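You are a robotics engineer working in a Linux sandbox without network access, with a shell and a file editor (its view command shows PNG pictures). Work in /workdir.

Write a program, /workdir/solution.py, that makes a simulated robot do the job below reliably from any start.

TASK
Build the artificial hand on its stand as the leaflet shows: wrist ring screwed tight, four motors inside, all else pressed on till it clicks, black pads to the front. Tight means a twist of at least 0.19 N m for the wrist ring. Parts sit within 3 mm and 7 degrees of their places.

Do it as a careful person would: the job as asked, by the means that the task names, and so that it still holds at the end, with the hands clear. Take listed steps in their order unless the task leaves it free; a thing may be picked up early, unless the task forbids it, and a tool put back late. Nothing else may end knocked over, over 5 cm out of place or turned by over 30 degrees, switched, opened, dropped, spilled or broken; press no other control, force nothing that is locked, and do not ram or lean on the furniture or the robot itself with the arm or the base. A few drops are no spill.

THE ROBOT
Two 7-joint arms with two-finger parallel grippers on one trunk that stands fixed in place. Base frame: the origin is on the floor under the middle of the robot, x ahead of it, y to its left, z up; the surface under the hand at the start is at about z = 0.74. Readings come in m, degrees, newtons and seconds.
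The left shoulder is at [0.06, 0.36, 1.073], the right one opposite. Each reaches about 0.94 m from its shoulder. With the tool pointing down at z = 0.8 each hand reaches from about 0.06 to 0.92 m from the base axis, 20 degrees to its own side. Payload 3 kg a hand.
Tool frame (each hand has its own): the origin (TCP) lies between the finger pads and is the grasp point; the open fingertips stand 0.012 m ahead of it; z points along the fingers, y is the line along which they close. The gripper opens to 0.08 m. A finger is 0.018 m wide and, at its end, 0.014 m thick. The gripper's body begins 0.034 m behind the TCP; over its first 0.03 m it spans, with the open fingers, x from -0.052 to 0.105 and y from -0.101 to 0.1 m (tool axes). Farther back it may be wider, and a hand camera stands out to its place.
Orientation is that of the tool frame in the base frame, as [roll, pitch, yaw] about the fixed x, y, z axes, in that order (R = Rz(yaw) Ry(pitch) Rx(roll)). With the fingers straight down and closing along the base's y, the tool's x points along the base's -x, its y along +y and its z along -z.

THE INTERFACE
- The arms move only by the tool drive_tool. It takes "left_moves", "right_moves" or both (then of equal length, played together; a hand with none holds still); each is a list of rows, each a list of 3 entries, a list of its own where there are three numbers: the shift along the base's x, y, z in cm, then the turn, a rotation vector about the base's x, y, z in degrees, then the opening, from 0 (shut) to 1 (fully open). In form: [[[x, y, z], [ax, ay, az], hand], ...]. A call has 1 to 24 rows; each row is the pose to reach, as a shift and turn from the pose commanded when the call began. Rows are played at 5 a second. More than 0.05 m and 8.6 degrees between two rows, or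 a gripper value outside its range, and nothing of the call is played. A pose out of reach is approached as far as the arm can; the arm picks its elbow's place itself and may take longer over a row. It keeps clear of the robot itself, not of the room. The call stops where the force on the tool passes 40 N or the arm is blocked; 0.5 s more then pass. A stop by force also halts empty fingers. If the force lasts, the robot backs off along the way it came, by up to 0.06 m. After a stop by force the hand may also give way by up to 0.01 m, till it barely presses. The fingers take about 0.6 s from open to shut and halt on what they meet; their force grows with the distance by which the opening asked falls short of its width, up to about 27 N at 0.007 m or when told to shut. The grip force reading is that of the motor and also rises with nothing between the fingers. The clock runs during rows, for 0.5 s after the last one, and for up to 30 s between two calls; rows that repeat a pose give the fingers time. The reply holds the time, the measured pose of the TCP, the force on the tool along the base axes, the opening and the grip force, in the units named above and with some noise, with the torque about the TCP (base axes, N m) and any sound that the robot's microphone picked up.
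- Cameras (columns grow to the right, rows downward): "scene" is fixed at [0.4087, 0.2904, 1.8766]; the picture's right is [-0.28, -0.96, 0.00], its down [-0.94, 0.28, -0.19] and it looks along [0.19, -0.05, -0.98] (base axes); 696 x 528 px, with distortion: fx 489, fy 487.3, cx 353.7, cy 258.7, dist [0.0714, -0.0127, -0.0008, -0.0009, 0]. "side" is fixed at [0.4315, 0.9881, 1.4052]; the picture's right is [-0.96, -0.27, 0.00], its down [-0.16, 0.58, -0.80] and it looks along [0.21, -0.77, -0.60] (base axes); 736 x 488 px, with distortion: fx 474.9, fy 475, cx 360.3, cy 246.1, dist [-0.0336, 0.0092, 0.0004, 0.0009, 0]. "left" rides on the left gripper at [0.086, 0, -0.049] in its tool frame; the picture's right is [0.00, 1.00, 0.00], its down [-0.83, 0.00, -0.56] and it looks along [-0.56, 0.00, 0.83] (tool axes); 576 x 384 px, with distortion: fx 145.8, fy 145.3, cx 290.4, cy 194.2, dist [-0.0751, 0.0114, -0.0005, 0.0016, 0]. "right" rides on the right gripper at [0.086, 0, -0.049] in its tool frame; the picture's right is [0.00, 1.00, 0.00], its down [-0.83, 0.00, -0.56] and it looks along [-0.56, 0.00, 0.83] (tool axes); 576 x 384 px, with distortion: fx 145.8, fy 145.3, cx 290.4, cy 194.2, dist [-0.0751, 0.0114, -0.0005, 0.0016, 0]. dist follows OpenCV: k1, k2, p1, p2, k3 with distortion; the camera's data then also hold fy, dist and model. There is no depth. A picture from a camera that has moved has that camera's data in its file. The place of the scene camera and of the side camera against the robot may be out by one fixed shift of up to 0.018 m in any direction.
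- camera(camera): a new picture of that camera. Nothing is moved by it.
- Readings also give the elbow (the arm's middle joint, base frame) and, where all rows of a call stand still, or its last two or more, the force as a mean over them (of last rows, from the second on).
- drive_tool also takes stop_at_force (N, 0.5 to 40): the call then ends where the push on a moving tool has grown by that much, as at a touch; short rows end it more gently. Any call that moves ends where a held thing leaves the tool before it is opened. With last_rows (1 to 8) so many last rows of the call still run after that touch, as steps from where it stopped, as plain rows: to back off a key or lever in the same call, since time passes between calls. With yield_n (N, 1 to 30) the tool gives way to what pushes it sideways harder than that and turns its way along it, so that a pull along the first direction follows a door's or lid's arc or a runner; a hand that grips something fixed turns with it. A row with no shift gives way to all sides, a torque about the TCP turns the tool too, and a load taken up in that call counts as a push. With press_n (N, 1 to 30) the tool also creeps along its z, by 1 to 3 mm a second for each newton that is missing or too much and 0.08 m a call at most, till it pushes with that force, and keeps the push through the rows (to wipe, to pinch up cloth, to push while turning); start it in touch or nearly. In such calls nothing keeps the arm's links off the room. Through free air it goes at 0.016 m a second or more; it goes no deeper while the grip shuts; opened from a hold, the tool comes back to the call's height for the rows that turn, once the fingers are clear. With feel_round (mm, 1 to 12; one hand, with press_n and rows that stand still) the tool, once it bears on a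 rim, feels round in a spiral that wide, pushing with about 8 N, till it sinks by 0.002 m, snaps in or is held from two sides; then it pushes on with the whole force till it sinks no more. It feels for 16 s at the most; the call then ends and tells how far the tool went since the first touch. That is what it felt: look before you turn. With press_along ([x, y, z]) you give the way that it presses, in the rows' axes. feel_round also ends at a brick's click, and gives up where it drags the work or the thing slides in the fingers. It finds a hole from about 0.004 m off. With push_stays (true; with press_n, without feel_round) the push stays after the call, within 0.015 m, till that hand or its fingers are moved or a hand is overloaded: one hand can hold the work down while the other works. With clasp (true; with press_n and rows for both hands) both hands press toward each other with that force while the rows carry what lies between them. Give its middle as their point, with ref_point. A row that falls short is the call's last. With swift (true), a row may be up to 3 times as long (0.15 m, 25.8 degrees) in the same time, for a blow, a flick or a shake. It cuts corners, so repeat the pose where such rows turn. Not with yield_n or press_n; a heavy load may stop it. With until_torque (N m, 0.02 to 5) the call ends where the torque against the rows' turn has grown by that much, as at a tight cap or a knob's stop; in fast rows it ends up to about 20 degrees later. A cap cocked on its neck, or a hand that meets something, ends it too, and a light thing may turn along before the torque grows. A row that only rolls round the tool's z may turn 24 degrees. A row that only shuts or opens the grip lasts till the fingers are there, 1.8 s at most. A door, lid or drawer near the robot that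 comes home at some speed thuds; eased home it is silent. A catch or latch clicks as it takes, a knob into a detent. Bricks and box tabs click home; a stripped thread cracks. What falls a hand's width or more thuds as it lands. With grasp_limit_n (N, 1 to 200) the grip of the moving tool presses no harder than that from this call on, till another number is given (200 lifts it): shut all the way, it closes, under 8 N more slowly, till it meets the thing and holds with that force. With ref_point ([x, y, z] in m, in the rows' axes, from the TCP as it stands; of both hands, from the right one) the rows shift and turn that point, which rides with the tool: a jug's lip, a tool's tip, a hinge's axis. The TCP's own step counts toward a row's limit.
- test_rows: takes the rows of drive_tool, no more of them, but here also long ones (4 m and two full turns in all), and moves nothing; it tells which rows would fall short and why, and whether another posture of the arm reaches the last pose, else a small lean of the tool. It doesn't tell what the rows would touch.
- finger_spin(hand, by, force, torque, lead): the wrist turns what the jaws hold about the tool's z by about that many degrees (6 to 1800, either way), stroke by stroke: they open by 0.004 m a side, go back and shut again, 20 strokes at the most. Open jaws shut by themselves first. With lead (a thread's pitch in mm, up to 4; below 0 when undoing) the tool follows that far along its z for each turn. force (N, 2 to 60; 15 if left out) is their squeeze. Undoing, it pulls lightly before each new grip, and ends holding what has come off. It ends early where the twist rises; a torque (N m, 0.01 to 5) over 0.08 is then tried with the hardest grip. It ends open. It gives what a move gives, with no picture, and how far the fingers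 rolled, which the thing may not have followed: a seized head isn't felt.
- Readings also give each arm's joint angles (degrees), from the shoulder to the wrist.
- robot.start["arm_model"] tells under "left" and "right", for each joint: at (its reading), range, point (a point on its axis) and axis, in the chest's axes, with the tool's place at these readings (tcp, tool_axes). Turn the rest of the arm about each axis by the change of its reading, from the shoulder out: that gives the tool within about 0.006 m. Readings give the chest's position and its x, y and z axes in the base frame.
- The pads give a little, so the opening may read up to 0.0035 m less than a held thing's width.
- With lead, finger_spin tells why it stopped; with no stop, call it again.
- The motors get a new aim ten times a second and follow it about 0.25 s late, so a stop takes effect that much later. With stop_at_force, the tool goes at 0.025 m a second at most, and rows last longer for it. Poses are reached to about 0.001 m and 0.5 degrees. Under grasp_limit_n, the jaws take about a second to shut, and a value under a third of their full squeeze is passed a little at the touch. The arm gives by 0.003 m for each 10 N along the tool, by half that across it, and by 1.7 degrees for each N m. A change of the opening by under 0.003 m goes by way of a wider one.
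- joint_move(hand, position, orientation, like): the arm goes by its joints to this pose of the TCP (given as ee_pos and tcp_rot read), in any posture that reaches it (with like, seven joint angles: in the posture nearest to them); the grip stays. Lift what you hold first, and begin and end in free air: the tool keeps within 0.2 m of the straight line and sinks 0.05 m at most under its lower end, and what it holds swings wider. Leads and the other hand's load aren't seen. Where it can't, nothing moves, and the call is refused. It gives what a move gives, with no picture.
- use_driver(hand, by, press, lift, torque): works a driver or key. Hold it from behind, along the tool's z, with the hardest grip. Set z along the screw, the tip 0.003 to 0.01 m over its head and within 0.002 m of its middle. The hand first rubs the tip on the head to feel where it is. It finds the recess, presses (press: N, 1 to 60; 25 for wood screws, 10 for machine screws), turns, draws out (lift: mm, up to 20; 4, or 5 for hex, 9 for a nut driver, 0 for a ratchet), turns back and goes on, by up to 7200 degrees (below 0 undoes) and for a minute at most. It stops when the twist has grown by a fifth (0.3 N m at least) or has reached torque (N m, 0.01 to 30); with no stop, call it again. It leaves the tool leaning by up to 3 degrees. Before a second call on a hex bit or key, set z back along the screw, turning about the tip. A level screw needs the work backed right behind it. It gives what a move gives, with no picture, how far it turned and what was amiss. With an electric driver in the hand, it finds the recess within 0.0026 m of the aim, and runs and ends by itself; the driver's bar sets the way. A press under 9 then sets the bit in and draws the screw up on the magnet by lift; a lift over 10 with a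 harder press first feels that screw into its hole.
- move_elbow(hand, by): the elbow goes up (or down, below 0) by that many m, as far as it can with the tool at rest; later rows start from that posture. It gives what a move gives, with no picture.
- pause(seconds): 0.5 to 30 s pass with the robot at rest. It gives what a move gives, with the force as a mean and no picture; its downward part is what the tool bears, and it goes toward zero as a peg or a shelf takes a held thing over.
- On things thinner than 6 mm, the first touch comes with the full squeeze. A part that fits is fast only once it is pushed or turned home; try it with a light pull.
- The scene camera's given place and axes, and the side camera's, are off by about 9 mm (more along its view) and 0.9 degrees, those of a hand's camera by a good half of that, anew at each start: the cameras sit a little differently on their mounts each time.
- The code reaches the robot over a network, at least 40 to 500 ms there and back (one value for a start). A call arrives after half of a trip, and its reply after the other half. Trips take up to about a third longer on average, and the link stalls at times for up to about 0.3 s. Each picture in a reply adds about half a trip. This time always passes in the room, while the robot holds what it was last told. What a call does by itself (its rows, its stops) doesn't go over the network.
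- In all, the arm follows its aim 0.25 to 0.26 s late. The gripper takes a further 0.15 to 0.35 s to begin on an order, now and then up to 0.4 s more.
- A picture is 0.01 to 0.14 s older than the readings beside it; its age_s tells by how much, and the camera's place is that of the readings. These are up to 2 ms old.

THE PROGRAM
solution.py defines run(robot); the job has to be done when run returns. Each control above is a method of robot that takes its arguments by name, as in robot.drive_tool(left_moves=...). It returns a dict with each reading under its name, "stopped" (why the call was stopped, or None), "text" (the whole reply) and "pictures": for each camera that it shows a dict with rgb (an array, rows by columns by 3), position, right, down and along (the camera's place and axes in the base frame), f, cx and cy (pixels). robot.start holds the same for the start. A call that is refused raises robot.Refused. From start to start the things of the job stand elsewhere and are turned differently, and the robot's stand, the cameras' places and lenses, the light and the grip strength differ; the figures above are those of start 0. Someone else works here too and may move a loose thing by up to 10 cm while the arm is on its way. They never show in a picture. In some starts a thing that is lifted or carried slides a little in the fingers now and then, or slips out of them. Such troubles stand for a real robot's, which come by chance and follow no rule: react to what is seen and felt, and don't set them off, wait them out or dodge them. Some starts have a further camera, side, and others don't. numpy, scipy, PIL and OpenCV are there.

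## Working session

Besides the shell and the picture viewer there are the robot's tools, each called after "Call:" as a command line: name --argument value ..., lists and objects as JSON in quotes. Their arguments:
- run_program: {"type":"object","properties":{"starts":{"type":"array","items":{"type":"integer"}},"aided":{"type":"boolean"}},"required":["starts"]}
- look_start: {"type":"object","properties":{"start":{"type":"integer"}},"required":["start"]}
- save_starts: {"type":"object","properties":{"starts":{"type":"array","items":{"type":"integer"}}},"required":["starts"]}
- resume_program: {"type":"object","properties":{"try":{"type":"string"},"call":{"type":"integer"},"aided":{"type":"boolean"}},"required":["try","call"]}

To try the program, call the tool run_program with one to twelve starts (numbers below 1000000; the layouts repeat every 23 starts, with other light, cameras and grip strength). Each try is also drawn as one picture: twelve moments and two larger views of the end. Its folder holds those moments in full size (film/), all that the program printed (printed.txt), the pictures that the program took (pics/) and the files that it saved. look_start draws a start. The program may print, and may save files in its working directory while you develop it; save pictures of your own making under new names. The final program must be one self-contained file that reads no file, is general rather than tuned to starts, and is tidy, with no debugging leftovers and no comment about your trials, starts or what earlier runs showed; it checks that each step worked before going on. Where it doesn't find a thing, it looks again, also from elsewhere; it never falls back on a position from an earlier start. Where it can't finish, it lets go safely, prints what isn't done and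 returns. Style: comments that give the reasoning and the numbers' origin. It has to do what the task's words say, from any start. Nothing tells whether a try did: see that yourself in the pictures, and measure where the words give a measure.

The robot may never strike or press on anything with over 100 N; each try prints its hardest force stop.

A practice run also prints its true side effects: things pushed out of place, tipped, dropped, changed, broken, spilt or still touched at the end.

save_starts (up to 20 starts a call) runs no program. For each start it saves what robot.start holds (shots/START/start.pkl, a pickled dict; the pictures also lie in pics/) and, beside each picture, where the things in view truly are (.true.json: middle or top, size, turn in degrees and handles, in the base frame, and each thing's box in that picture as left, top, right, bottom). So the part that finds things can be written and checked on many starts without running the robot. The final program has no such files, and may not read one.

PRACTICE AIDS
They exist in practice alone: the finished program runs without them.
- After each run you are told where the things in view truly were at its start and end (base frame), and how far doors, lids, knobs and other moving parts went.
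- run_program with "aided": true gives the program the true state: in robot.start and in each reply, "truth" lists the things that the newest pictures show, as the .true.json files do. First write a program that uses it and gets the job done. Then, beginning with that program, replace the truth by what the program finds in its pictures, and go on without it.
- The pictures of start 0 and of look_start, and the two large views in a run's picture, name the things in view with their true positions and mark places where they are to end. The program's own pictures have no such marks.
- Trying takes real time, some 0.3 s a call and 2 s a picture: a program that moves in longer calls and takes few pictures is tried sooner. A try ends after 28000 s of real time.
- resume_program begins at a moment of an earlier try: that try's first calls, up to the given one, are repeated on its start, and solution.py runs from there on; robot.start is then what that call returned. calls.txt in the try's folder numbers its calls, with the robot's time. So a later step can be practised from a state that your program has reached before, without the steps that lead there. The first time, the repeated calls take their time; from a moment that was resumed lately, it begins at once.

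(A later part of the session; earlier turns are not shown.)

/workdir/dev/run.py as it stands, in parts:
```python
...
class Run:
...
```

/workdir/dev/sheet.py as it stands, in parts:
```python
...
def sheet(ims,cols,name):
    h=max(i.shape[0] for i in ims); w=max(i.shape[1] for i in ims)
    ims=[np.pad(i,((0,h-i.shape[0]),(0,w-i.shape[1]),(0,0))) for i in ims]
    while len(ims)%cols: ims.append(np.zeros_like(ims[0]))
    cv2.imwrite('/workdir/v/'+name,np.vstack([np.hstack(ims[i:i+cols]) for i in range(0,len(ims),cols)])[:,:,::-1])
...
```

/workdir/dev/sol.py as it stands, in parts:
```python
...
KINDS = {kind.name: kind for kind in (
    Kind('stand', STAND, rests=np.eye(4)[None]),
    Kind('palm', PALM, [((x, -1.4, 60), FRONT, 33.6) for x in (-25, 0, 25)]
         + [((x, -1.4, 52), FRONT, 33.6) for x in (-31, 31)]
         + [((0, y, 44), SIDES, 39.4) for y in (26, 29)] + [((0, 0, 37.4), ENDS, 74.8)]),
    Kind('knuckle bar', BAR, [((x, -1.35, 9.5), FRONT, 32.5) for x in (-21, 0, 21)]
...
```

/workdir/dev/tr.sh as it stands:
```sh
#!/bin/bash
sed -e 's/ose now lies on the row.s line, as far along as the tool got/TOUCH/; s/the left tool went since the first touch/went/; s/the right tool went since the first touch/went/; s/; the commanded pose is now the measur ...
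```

```bash
cd /workdir/dev; ./tr.sh 027_start38 | head -60 | cut -c1-190; echo; ./tr.sh 027_start26 | head -70 | cut -c1-190
```

```text
 1 2.6 parked left [ -1. -22. 5. 139. 2. 63. 3.] [-10. 12. -6. 104. -4. 82. -15.]
 21 37.3 parked right [ 10. 50. 17. 81. -29. 34. -150.] [ -6. 13. -10. 104. -3. 82. -15.]
 49 79.3 search found [('stand', [0.76, 0.11, 0.777], ''), ('palm', [0.948, 0.369, 0.777], ''), ('knuckle bar', [0.657, 0.036, 0.758], ''), ('wrist ring', [0.831, 0.313, 0.75], '')] missing
 49 79.3 search found [('thumb link', [0.695, 0.429, 0.762], ''), ('thumb tip', [0.576, 0.015, 0.758], ''), ('finger link', [0.595, 0.182, 0.765], '')] missing
 57 126.8 search found missing
 57 126.8 stock [760.1 109.9 740. -0. -0. -90. ] missing
 57 126.8 STAGE l palm [0.948 0.369 0.777] z0 pick -135/50 o46 put -75/50 o46 tcp[11. -1. 70.] w34 c9.2 SKEW(-40, 0) -> [0.678 0.24 0.74 ]
 60 149.9 confirm moved [ 0.7 0. 0. 0. -0. -0.1] E [-0.1 -1.5 0.4] yaw -0.1 tilt 0.0/0
 62 153.2 {'sf': 4} pos [938. 370.2 810.3] F [-0.3, 0.9, 0.0] w 79.9 
 66 157.5 held moved [-0.1 0.3 -0.3 -0.1 -0. -0. ] E [-4. -4.9 -0.5] yaw -0.0 tilt 0.3/0 | plan E [-4.4 -4.6 -0.1] yaw -0.0 tilt 0.3/0
 66 157.5 picked w 33.2
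 68 162.3 held moved [-0.1 -0. -0.1 -0. -0. 0.1] E [ 2.3 -6. -0.1] yaw 0.1 tilt 0.2/1 | plan E [ 2.3 -6.2 -0. ] yaw 0.1 tilt 0.2/1
 70 165.5 {'sf': 2} pos [680.8 227.4 810.8] F [0.1, 0.0, -0.1] w 33.2 TOUCH 
 73 169.6 let go E [ 2. -5. 0.4] yaw -0.0 tilt 0.0/0
 81 185.1 search found [('palm', [0.689, 0.235, 0.777], '')] missing
 81 185.1 MOVE l wrist ring [0.831 0.313 0.75 ] z0 pick -57/0 o12 put -60/0 o12 tcp[-0. -0. 16.] w44 c0.7 -> [0.76 0.11 0.776]
 84 198.9 confirm moved [ 0.4 0.4 0. 0. -0. 0.8] E [-0.6 0.6 0.1] yaw 141.5 tilt 0.0/0
 86 202.2 {'sf': 4} pos [831.7 313.7 754.5] F [-0.5, -0.2, 0.1] w 56.5 
 89 205.2 held moved [-0.2 0.2 -0. -0.1 -0. 0. ] E [0.1 0.5 0.1] yaw -53.8 tilt 0.1/0 | plan E [-0.1 0.6 0.2] yaw -53.8 tilt 0.0/0
 89 205.2 picked w 45.3
 91 209.0 held moved [-0. -0. -0. -0. -0. -0.] E [-0.6 0.1 -0. ] yaw -53.7 tilt 0.3/0 | plan E [-0.6 0.1 0. ] yaw -53.7 tilt 0.3/0
 93 213.3 {'sf': 3} pos [759.7 110.2 797.2] F [-0.3, 1.1, -0.3] w 45.3 TOUCH 
 93 213.3 touch - home [-0.1 0.3 6.7] home [759.8 109.9 790.5]
 94 282.5 . finge {'hand': 'left', 'by': 1500, 'lead': 2, 'torque': 0.3, 'force': 15} pos [760. 110. 791.] F [-0.6, -0.5, 0.0] [-0.12, -0.08, -0.18] w 68.3 [('fingers rolled', 1070.0)]
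 95 305.8 . finge {'hand': 'left', 'by': 1500, 'lead': 2, 'torque': 0.3, 'force': 15} pos [760. 109.8 790.9] F [-0.6, 1.0, -0.2] [-0.01, 0.14, 0.13] w 67.2 the twist at the wrist rose to the
 96 305.8 ring gap -0.0
 98 309.3 let go E [ 0.1 -0.1 0. ] yaw -57.0 tilt 0.0/0
 98 309.3 MOVE l palm [0.689 0.235 0.777] z0 pick -75/5 o12 put -90/5 o12 tcp[ 1. -1. 69.] w34 c1.1 -> [0.76 0.11 0.796]
 100 311.6 confirm moved [ 0.5 0.2 0. 0. 0. -0.1] E [ 1. -0.8 0.4] yaw -0.2 tilt 0.0/0
 102 314.9 {'sf': 4} pos [676.9 243.4 809.2] F [0.5, -0.2, 0.8] w 46.4 
 105 318.0 held moved [ 0. 0.5 -0.3 -0.1 0.1 -0.1] E [ 0.5 -0.2 -0.3] yaw 0.6 tilt 0.3/0 | plan E [-0. -0.3 0.1] yaw 0.6 tilt 0.4/0
 105 318.0 picked w 33.2
 106 320.7 {} pos [758.5 108.9 898.4] F [0.6, -0.6, -0.6] w 0.1 ng left the tool 
 106 320.7 !! travel the palm slipped out
 106 320.7 !! lower_onto the palm slipped out
 106 320.7 !! press_on the palm slipped out
 114 336.4 search found missing ['palm']
 122 359.8 parked left [ 40. 49. -15. 80. 14. 52. 81.] [ 7. 14. -24. 104. -0. 83. -17.]
 124 364.7 search found missing ['palm']
 144 404.5 parked right [ 9. 54. 24. 74. -37. 39. -144.] [-13. 12. -3. 104. -4. 82. -14.]
 172 446.8 search found missing ['palm']
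 173 461.3 parked left [ 9. 43. 0. 84. -6. 54. -77.] [ 1. 13. -18. 105. -1. 82. -16.]
 193 495.6 parked right [ -7. 52. 34. 84. -48. 36. -143.] [-28. 13. 14. 104. -8. 83. -12.]
 221 537.6 search found missing ['palm']
 221 537.6 MOVE l palm [0.769 0.097 0.835] z0 pick -90/5 o12 put -90/5 o12 tcp[ 1. -1. 69.] w34 c1.1 -> [0.76 0.11 0.796]
 223 550.5 moved: [('palm', array([0.768, 0.097, 0.835]))]
 223 550.5 !! confirm the palm is not where it was
 223 550.5 !! pick the palm is not where it was
 231 566.4 search found missing ['palm']
 239 587.7 parked left [35. 37. -8. 88. 6. 55. 65.] [ 2. 13. -19. 104. -2. 82. -17.]
 241 592.6 search found missing ['palm']
 261 632.1 parked right [ 0. 59. 37. 72. -52. 44. -138.] [-33. 13. 19. 104. -8. 83. -11.]
 289 674.0 search found missing ['palm']
 290 688.4 parked left [ 5. 43. 5. 84. -10. 54. -75.] [ -3. 13. -13. 104. -3. 82. -15.]
 310 722.6 parked right [ -15. 58. 47. 83. -62. 43. -138.] [-45. 15. 32. 104. -12. 84. -9.]
 338 764.7 search found missing ['palm']
 338 764.7 MOVE l palm [0.769 0.097 0.835] z0 pick 90/10 o13 put 90/10 o13 tcp[-2. -1. 69.] w34 c2.6 -> [0.76 0.11 0.796]
 341 782.4 !! confirm the palm is not where it was
 341 782.4 !! pick the palm is not where it was
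 350 803.9 search found missing ['palm']

 1 2.6 parked left [ 3. -22. 3. 143. 1. 58. 5.] [ -7. 12. -9. 105. -4. 82. -15.]
 21 35.2 parked right [ 0. 53. 31. 79. -44. 39. -142.] [-23. 13. 8. 104. -6. 83. -13.]
 49 74.5 search found [('stand', [0.761, 0.16, 0.777], ''), ('palm', [0.816, 0.222, 0.777], ''), ('knuckle bar', [0.644, 0.134, 0.758], ''), ('wrist ring', [0.706, 0.316, 0.75], '')] missing
 49 74.5 search found [('thumb tip', [0.865, -0.013, 0.758], '?')] missing
 57 121.3 search found missing
 63 139.8 parked left [ 20. 68. 6. 57. 1. 37. -19.] [ -5. 13. -11. 104. -3. 82. -15.]
 65 144.8 search found [('thumb tip', [0.866, -0.013, 0.758], '')] missing
 65 144.8 stock [760. 159.7 740. 0. -0. -89.9] missing
 65 144.8 STAGE l palm [0.816 0.222 0.777] z0 pick -28/5 o12 put -135/5 o12 tcp[ 1. -1. 69.] w34 c2.8 -> [0.807 0.275 0.74 ]
 66 161.7 parked right [ 7. 72. 24. 51. -11. 45. -41.] [-24. 12. 9. 105. -7. 82. -12.]
 68 165.7 confirm moved [-0.6 -0.4 -0. -0. 0. 0.2] E [ 0.4 -1. 0.4] yaw 0.0 tilt 0.0/0
 70 168.9 {'sf': 4} pos [830.7 225.7 809.7] F [0.8, 0.4, 0.7] w 46.0 
 73 171.8 held moved [-0.1 0.2 -0.2 0.1 -0.1 -0. ] E [ 0.7 -0.9 -0.2] yaw 0.3 tilt 0.2/0 | plan E [ 0.7 -0.7 -0. ] yaw 0.3 tilt 0.3/0
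 73 171.8 picked w 33.1
 75 176.4 held moved [-0. 0. 0. 0. 0. -0.] E [-0.8 -0.5 -0.1] yaw 0.0 tilt 0.4/0 | plan E [-0.8 -0.5 -0.1] yaw 0.1 tilt 0.4/0
 77 179.4 {'sf': 2} pos [810. 275.8 809.9] F [-0.3, -0.1, -0.7] w 33.3 TOUCH 
 80 183.1 let go E [-1. -1. 0.4] yaw 0.0 tilt 0.0/0
 80 183.1 STAGE l battery [0.816 0.048 0.763] z0 pick -143/20 o12 put -150/20 o12 tcp[ 2. 0. 38.] w13 c3.2 -> [0.73 0.03 0.74]
 82 190.2 confirm moved [-1.1 -0.6 -0. 0. 0. -1. ] 
 84 193.3 {'sf': 4} pos [813.3 45. 776.4] F [-0.1, -0.7, -0.2] w 24.5 
 87 195.7 held moved [-0.3 0.2 0.2 -0.1 0.1 0.1] | plan 
 87 195.7 picked w 12.3
 89 197.9 held moved [-0. 0. -0. 0. 0. -0.] | plan 
 91 200.9 {'sf': 2} pos [728.9 28.1 776.6] F [0.3, 0.0, -0.5] w 12.3 TOUCH 
 94 204.5 let go 
 94 204.5 STAGE l thumb tip [ 0.866 -0.013 0.758] z0 pick 157/40 o12 put -135/40 o12 tcp[ 0. 3. 24.] w20 c6.8 -> [ 0.728 -0.052 0.74 ]
 96 212.8 confirm moved [ 0.6 0.9 0. -0. -0. -1. ] 
 98 216.1 {'sf': 4} pos [860.8 -10.8 763.3] F [0.5, 0.2, 0.3] w 32.6 
 101 218.5 held moved [ 0.1 0.3 0.2 0. -0. 0. ] | plan 
 101 218.5 picked w 20.6
 103 222.4 held moved [ 0.1 -0. -0. -0. -0. 0. ] | plan 
 105 225.3 {'sf': 2} pos [727.8 -52.6 763.9] F [0.0, -0.2, 0.4] w 20.6 TOUCH 
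 108 228.7 let go 
 108 228.7 MOVE l wrist ring [0.706 0.316 0.75 ] z0 pick -49/0 o12 put -60/0 o12 tcp[-0. -0. 16.] w44 c0.7 -> [0.76 0.16 0.776]
 110 235.1 confirm moved [ 0. -0.7 0. 0. 0. 0.1] E [ 0.4 -0. 0. ] yaw 46.9 tilt 0.0/0
 112 238.3 {'sf': 4} pos [707.5 318.1 754.8] F [-0.5, 0.0, 0.4] w 56.6 
 115 241.3 held moved [-0.2 0.1 0. -0.1 -0. 0. ] E [ 0. -0.5 0.2] yaw 121.8 tilt 0.2/0 | plan E [-0.2 -0.6 0.1] yaw 121.8 tilt 0.2/0
 115 241.3 picked w 44.2
 117 244.8 held moved [ 0. 0. -0. -0. -0. 0.] E [ 0.2 -0.4 -0.3] yaw 121.3 tilt 0.4/1 | plan E [ 0.2 -0.3 -0.3] yaw 121.3 tilt 0.4/1
 119 248.9 {'sf': 3} pos [759.9 160.1 797. ] F [3.5, 0.6, -2.3] w 44.0 TOUCH 
 119 248.9 touch - home [0.2 0.3 6.3] home [759.7 159.8 790.7]
 120 317.4 . finge {'hand': 'left', 'by': 1500, 'lead': 2, 'torque': 0.3, 'force': 15} pos [759.9 159.9 791.6] F [-0.2, 0.1, 0.8] [-0.1, 0.0, -0.14] w 67.4 [('fingers rolled', 1070.0)]
 121 340.9 . finge {'hand': 'left', 'by': 1500, 'lead': 2, 'torque': 0.3, 'force': 15} pos [760. 159.9 791.6] F [0.0, -0.1, -0.2] [-0.02, 0.2, 0.02] w 67.4 the twist at the wrist rose to the
 122 340.9 ring gap 0.3
 124 344.1 let go E [ 0. -0.3 0. ] yaw 119.1 tilt 0.0/0
 124 344.1 MOVE l palm [0.81 0.29 0.777] z0 pick 45/5 o12 put -90/5 o12 tcp[ 1. -1. 69.] w34 c1.2 -> [0.76 0.16 0.796]
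 126 348.1 confirm moved [ 2. 0.4 0. 0. 0. -0.1] E [0.2 0.7 0.4] yaw -0.1 tilt 0.0/0
 128 351.1 {'sf': 4} pos [809.2 276.1 809.1] F [0.0, 0.1, -0.9] w 46.1 
 131 354.4 held moved [ 0.1 0.4 -0.7 -0.1 0. -0. ] E [ 0.1 0.7 -0.7] yaw 0.1 tilt 0.2/0 | plan E [0.3 0.4 0. ] yaw 0.1 tilt 0.2/0
 131 354.4 picked w 33.4
 133 358.7 {} pos [776.7 204. 882.3] F [0.0, -1.2, 1.0] w 0.2 ng left the tool 
 133 358.7 !! travel the palm slipped out
 133 358.7 !! lower_onto the palm slipped out
 133 358.7 !! press_on the palm slipped out
 142 376.7 search found [('palm', [0.871, 0.247, 0.767], '')] missing
 142 376.7 STAGE l palm [0.871 0.247 0.767] z90 pick -62/20 o5 put 9/38 o5 tcp[ -5. -14. 37.] w75 c15.8 -> [0.567 0.152 0.752]
 144 384.8 confirm moved [ 0.1 0. 0.3 -0. 0.8 0. ] E [-0. -1.5 -0.2] yaw -0.3 tilt 90.0/85
 146 387.7 {'sf': 4} pos [863.3 260.9 789.1] F [-0.4, 0.1, -0.4] w 79.4 
 149 390.5 held moved [-0.1 -0.3 0.1 0.2 0.1 0. ] E [-0.8 -1.9 0.1] yaw -0.8 tilt 90.0/85 | plan E [-0.9 -2. -0.3] yaw -0.7 tilt 90.2/85
 149 390.5 picked w 75.8
 151 394.7 held moved [ 0.1 2.8 0.4 0. -0. -0. ] E [ 0.3 0.6 -0.7] yaw 0.0 tilt 56.9/56 | plan E [ 0.8 -1.2 1.3] yaw 0.0 tilt 56.9/56
 153 397.6 {'sf': 2} pos [558.3 170.1 787.7] F [-0.2, 0.2, 0.3] w 75.0 TOUCH 
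 156 401.1 let go E [ 0. 8. -1.1] yaw -1.0 tilt 57.0/60
 156 401.1 MOVE l palm [0.57 0.19 0.765] z57 pick 105/52 o12 put 0/5 o12 tcp[-0. 28. 56.] w39 c13.3 -> [0.76 0.16 0.796]
 158 406.3 confirm moved [-1.5 -3.6 -5.5 0. -0.4 0.2] E [-0. 1.3 -1.1] yaw -0.6 tilt 57.0/60
 158 406.3 picked w 50.8
 158 406.3 MOVE l palm [0.57 0.183 0.765] z57 pick 105/52 o12 put 0/5 o12 tcp[-0. 28. 56.] w39 c13.3 -> [0.76 0.16 0.796]
 160 408.7 confirm moved [ 0. 0.1 0.1 -0. -0.1 0.1] E [-0.1 1.5 -1.1] yaw -0.5 tilt 57.0/60
 162 411.2 {'sf': 4} pos [551.2 205.7 816.4] F [0.5, 0.1, -0.4] w 50.8 TOUCH 
 164 413.5 !! pick the fingers did not close on the palm as meant
```

```bash
cd /workdir/dev; cat slides.py; grep -h -E "slipped out" ../runs/02[3-7]*/printed.txt | sort | uniq -c; for r in ../runs/02[3-7]*; do echo $r $(grep -c 'picked w' $r/trace.txt); awk '/held moved/{gsub(/[\[\]]/," "); if (sqrt($5*$5+$7*$7)>1.5) print "   slide",$2,$5,$6,$7,prev} /MOVE|STAGE/{prev=$5" "$6; n++} /!! (travel|regard_held|pick) .*slipped/{print "   slip",$2,n,prev}' $r/trace.txt; done
```

```text
from data import *
for path in sorted(p for a in sys.argv[1:] for p in glob.glob(f'/workdir/runs/{a}*')):
    try: L=log(path)
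    except Exception as e: continue
    rd=L[0][2]; prev={}; cnt=0
    for i,(n,k,r) in enumerate(L):
        if 'left_ee_pos' in r: rd=r
        if not r.get('truth'): continue
        for h in ('left','right'):
            if rd[h+'_gripper_force']<10 or rd[h+'_width']<0.005: prev.pop(h,None); continue
            T=frame(Rotation.from_euler('xyz', rd[h+'_tcp_rot'], degrees=True).as_matrix(), rd[h+'_ee_pos'])
            cs=[(carry(inverse(T),np.array([t['centre']]))[0]*1e3,t) for t in r['truth']]; c,t=min(cs,key=lambda x:np.linalg.norm(x[0]-[0,0,8]))
            if np.linalg.norm(c)<45:
                cnt+=1; lean=np.degrees(np.linalg.norm(lean_and_heading(T)[0]))
                if h in prev and prev[h][3]==t['name'] and (np.abs(c-prev[h][0]).max()>1.8 or abs(t['tilt']-prev[h][1])>2.5+abs(lean-prev[h][2])): print(path[-12:],i,n[:5],{a:b for a,b in k.items() if 'moves' not in a and 'along' not in a},h,t['name'],prev[h][0].round(1),prev[h][1],'->',c.round(1),t['tilt'],'tool lean %.0f'%lean,str(r.get('stopped'))[:60])
                prev[h]=(c,t['tilt'],lean,t['name'])
    print(path[-12:],cnt)
      3 finger link: the finger link slipped out
      1 motor: the motor slipped out
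      2 palm: the palm slipped out
      1 thumb tip: the thumb tip slipped out
      1 wrist ring: the palm slipped out
../runs/023_start27 23
../runs/023_start28 21
../runs/023_start33 23
   slide 911.7 -0.2 0. 2.6 fingertip [
../runs/024_start15
../runs/025_start13
../runs/026_start26 0
../runs/026_start29 31
   slide 746.0 -0. -0.1 3. thumb link
../runs/026_start32 20
../runs/026_start36 24
../runs/026_start38 0
../runs/026_start40 1
   slip 212.5 2 palm [0.889
../runs/026_start41 28
../runs/026_start46 16
   slide 647.3 -0. 0.1 -15.4 finger link
../runs/027_start24 25
   slip 679.4 17 finger link
../runs/027_start26 7
   slip 358.7 5 palm [0.81
../runs/027_start30 22
../runs/027_start38 3
   slip 320.7 3 palm [0.689
../runs/027_start40 26
   slip 409.1 6 motor [0.791
../runs/027_start46 23
   slide 189.3 -0. 0.2 3.7 fingertip [0.79
   slide 438.7 -0. 0.1 -2.5 motor [0.739grep: ../runs/024_start15/trace.txt: No such file or directory
awk: fatal: cannot open file `../runs/024_start15/trace.txt' for reading: No such file or directory
grep: ../runs/025_start13/trace.txt: No such file or directory
awk: fatal: cannot open file `../runs/025_start13/trace.txt' for reading: No such file or directory
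```

```bash
cd /workdir/dev; python calls.py 027_start38 103 110 palm | cut -c1-250; python calls.py 027_start26 129 136 palm | cut -c1-250;  python calls.py 027_start26 156 166 palm | cut -c1-250; python - <<'E'
from run import *
for k in KINDS.values():
    print(k.name,[ (-r[2,:3]).round(2).tolist() for r in k.rests])
R=Run('027_start38')
ims=[R.V[i].rgb for i in sorted(R.V) if 106<i<125]
sheet(ims[:8],3,'a.png')
E
```

```text
103 316.7 drive l 1  [676.8 243.4 809.3] -75/5 w 33.2 g 26 F [-0.2, -0.3, -0.5]    ([0.689, 0.235, 0.778], -76.0, 0, array([-13.7,   9.7,  30.3]))
104 318.0 drive l 3  [675.4 244.  834.8] -75/5 w 33.2 g 26 F [0.1, -0.1, -1.4]    ([0.688, 0.236, 0.803], -76.0, 0, array([-13.5,  10.3,  30.8]))
105 318.0 camer l 0  [675.4 244.  834.8] -75/5 w 33.2 g 26 F [0.1, -0.1, -1.4]    ([0.688, 0.235, 0.803], -76.0, 0, array([-14.5,  10. ,  30.7]))
106 320.7 drive l 9  [758.5 108.9 898.4] -90/5 w 0.1 g 19 F [0.6, -0.6, -0.6]  stopped in row 8 (left hand): the held thing left the tool; the comman  ([0.622, 0.207, 0.767], -135.0, 91, array([  87. , -136.4,  139.1]))
107 325.3 drive l 19  [771.3 104.4 840.7] 160/0 w 80.1 g 0 F [0.1, -0.3, -0.1]    ([0.622, 0.207, 0.767], -135.0, 91, array([-175.6,  -44.9,   73.5]))
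108 325.3 camer l 0  [771.3 104.4 840.7] 160/0 w 80.1 g 0 F [0.1, -0.3, -0.1]    ([0.622, 0.207, 0.767], -135.0, 91, array([-175.6,  -44.9,   73.5]))
109 328.0 drive l 8  [771.6 113.1 841. ] -160/0 w 80.1 g 0 F [-0.1, 0.4, 0.9]    ([0.622, 0.207, 0.767], -135.0, 91, array([-107.8, -139.8,   74.2]))
110 328.0 camer l 0  [771.6 113.1 841. ] -160/0 w 80.1 g 0 F [-0.1, 0.4, 0.9]    ([0.622, 0.207, 0.767], -135.0, 91, array([-107.8, -139.8,   74.2]))
129 353.2 drive l 1  [809.4 276.6 809.8] 45/5 w 33.4 g 26 F [-0.6, -0.6, -0.2]    ([0.81, 0.292, 0.778], 45.0, 0, array([-14.1,  10.4,  30.7]))
130 354.4 drive l 3  [809.7 276.6 835.7] 45/5 w 33.4 g 26 F [-0.2, 0.4, -0.7]    ([0.811, 0.292, 0.803], 45.0, 0, array([-14.7,   9.9,  31.5]))
131 354.4 camer l 0  [809.7 276.6 835.7] 45/5 w 33.4 g 26 F [-0.2, 0.4, -0.7]    ([0.811, 0.292, 0.804], 45.0, 0, array([-14.7,   9.9,  30.5]))
132 357.9 drive l 12  [776.8 204.3 881.9] -41/2 w 0.2 g 20 F [0.0, 1.1, -0.7]    ([0.871, 0.248, 0.767], -62.0, 85, array([-46.9,  93.6, 114.2]))
133 358.7 drive l 11  [776.7 204.  882.3] -41/2 w 0.2 g 21 F [0.0, -1.2, 1.0]  stopped in row 1 (left hand): the held thing left the tool; the comman  ([0.871, 0.248, 0.767], -62.0, 85, array([-46.9,  93.7, 114.6]))
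134 362.2 drive l 13  [784.6 200.7 859.1] -135/1 w 79.4 g 0 F [0.7, 1.0, -0.8]    ([0.871, 0.248, 0.767], -62.0, 85, array([94.3, 29.3, 91.9]))
135 365.4 drive l 13  [789.8 200.  841.3] 160/0 w 79.4 g 0 F [0.5, -0.5, 0.4]    ([0.871, 0.248, 0.767], -62.0, 85, array([ 60. , -72.8,  74.3]))
136 365.4 camer l 0  [789.8 200.  841.3] 160/0 w 79.4 g 0 F [0.5, -0.5, 0.4]    ([0.871, 0.248, 0.767], -62.0, 85, array([ 60. , -72.8,  74.3]))
156 401.1 drive l 5  [558.5 169.9 854.7] 9/38 w 80.1 g 0 F [0.0, -0.6, -0.1]    ([0.57, 0.182, 0.766], 16.0, 60, array([ 13.5, -40.7,  79.4]))
157 406.3 drive l 22  [549.9 213.6 829.6] 105/52 w 50.8 g 0 F [-0.4, 0.6, -0.1]    ([0.57, 0.182, 0.766], 16.0, 60, array([-28.3, -11.4,  67.2]))
158 406.3 camer l 0  [549.9 213.6 829.6] 105/52 w 50.8 g 0 F [-0.4, 0.6, -0.1]    ([0.57, 0.182, 0.766], 16.0, 60, array([-28.3, -11.4,  67.2]))
159 408.7 drive l 5  [550.4 204.1 827.7] 106/52 w 50.8 g 0 F [-1.0, 0.3, 0.3]    ([0.57, 0.182, 0.766], 16.0, 60, array([-32.2, -12.9,  58.9]))
160 408.7 camer l 0  [550.4 204.1 827.7] 106/52 w 50.8 g 0 F [-1.0, 0.3, 0.3]    ([0.57, 0.182, 0.766], 16.0, 60, array([-32.2, -12.9,  58.9]))
161 410.2 drive l 1  [551.8 205.1 818.4] 105/52 w 50.8 g 0 F [0.1, -0.1, -0.2]    ([0.57, 0.182, 0.766], 16.0, 60, array([-24.6, -11.6,  53.6]))
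162 411.2 drive l 12 {'stop_at_force': 4} [551.2 205.7 816.4] 105/52 w 50.8 g 0 F [0.5, 0.1, -0.4]  stopped in row 2 (left hand): the force on the tool changed by as much  ([0.57, 0.182, 0.766], 16.0, 60, array([-22.6, -11.9,  52.9]))
163 412.1 drive l 1  [551.3 205.8 816.5] 105/52 w 50.8 g 0 F [-0.3, -0.4, -0.3]    ([0.57, 0.182, 0.766], 16.0, 60, array([-22.6, -11.8,  53.1]))
164 413.5 drive l 4  [549.7 205.1 884.4] 105/52 w 50.8 g 0 F [0.0, -0.3, 0.0]    ([0.57, 0.182, 0.766], 16.0, 60, array([-76.3, -13.7,  94.7]))
165 418.2 drive l 20  [570.7 195.6 866.1] -38/24 w 79.8 g 0 F [0.4, 0.0, 0.2]    ([0.57, 0.182, 0.766], 16.0, 60, array([25.4, 13.7, 96.8]))
166 422.6 drive l 19  [581.7 188.8 846.3] -160/0 w 79.8 g 0 F [0.8, -0.3, 0.1]    ([0.57, 0.182, 0.766], 16.0, 60, array([-13. ,   2.2,  80.4]))
stand [[-0.0, -0.0, -1.0]]
palm [[-0.0, -0.0, -1.0], [-0.0, -1.0, -0.0], [-0.0, 0.84, -0.54], [-0.0, 1.0, -0.0], [-0.0, 0.65, 0.76], [-0.0, -0.0, 1.0], [-0.88, -0.0, -0.48], [0.85, -0.0, 0.53]]
knuckle bar [[-0.0, -0.0, -1.0], [-0.0, -0.85, 0.53], [-0.0, 0.9, 0.43], [-0.0, 1.0, -0.0]]
wrist ring [[-0.0, -0.0, -1.0], [-0.0, -1.0, -0.0]]
battery [[-0.0, -0.0, -1.0], [-0.0, 1.0, -0.0], [-0.0, -1.0, -0.0], [1.0, -0.0, -0.0], [-1.0, -0.0, -0.0], [-0.0, -0.0, 1.0]]
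thumb link [[-0.0, -0.0, -1.0], [-0.88, -0.0, 0.47], [-0.0, 1.0, -0.0], [0.94, -0.0, -0.34], [-0.0, -1.0, -0.0]]
thumb tip [[-0.0, -0.0, -1.0], [1.0, -0.0, -0.0], [-1.0, -0.0, -0.0], [-0.0, -0.99, -0.12], [-0.0, 0.99, 0.1]]
motor [[-0.0, -0.0, -1.0], [-0.0, -1.0, -0.0], [-0.0, -0.0, 1.0]]
finger link [[-0.0, -0.0, -1.0], [1.0, -0.0, -0.0], [-1.0, -0.0, -0.0], [-0.0, 1.0, -0.0], [-0.0, -1.0, -0.0]]
fingertip [[-0.0, -0.0, -1.0], [1.0, -0.0, -0.0], [-1.0, -0.0, -0.0], [-0.0, -0.99, -0.15], [-0.0, 1.0, 0.08]]
```

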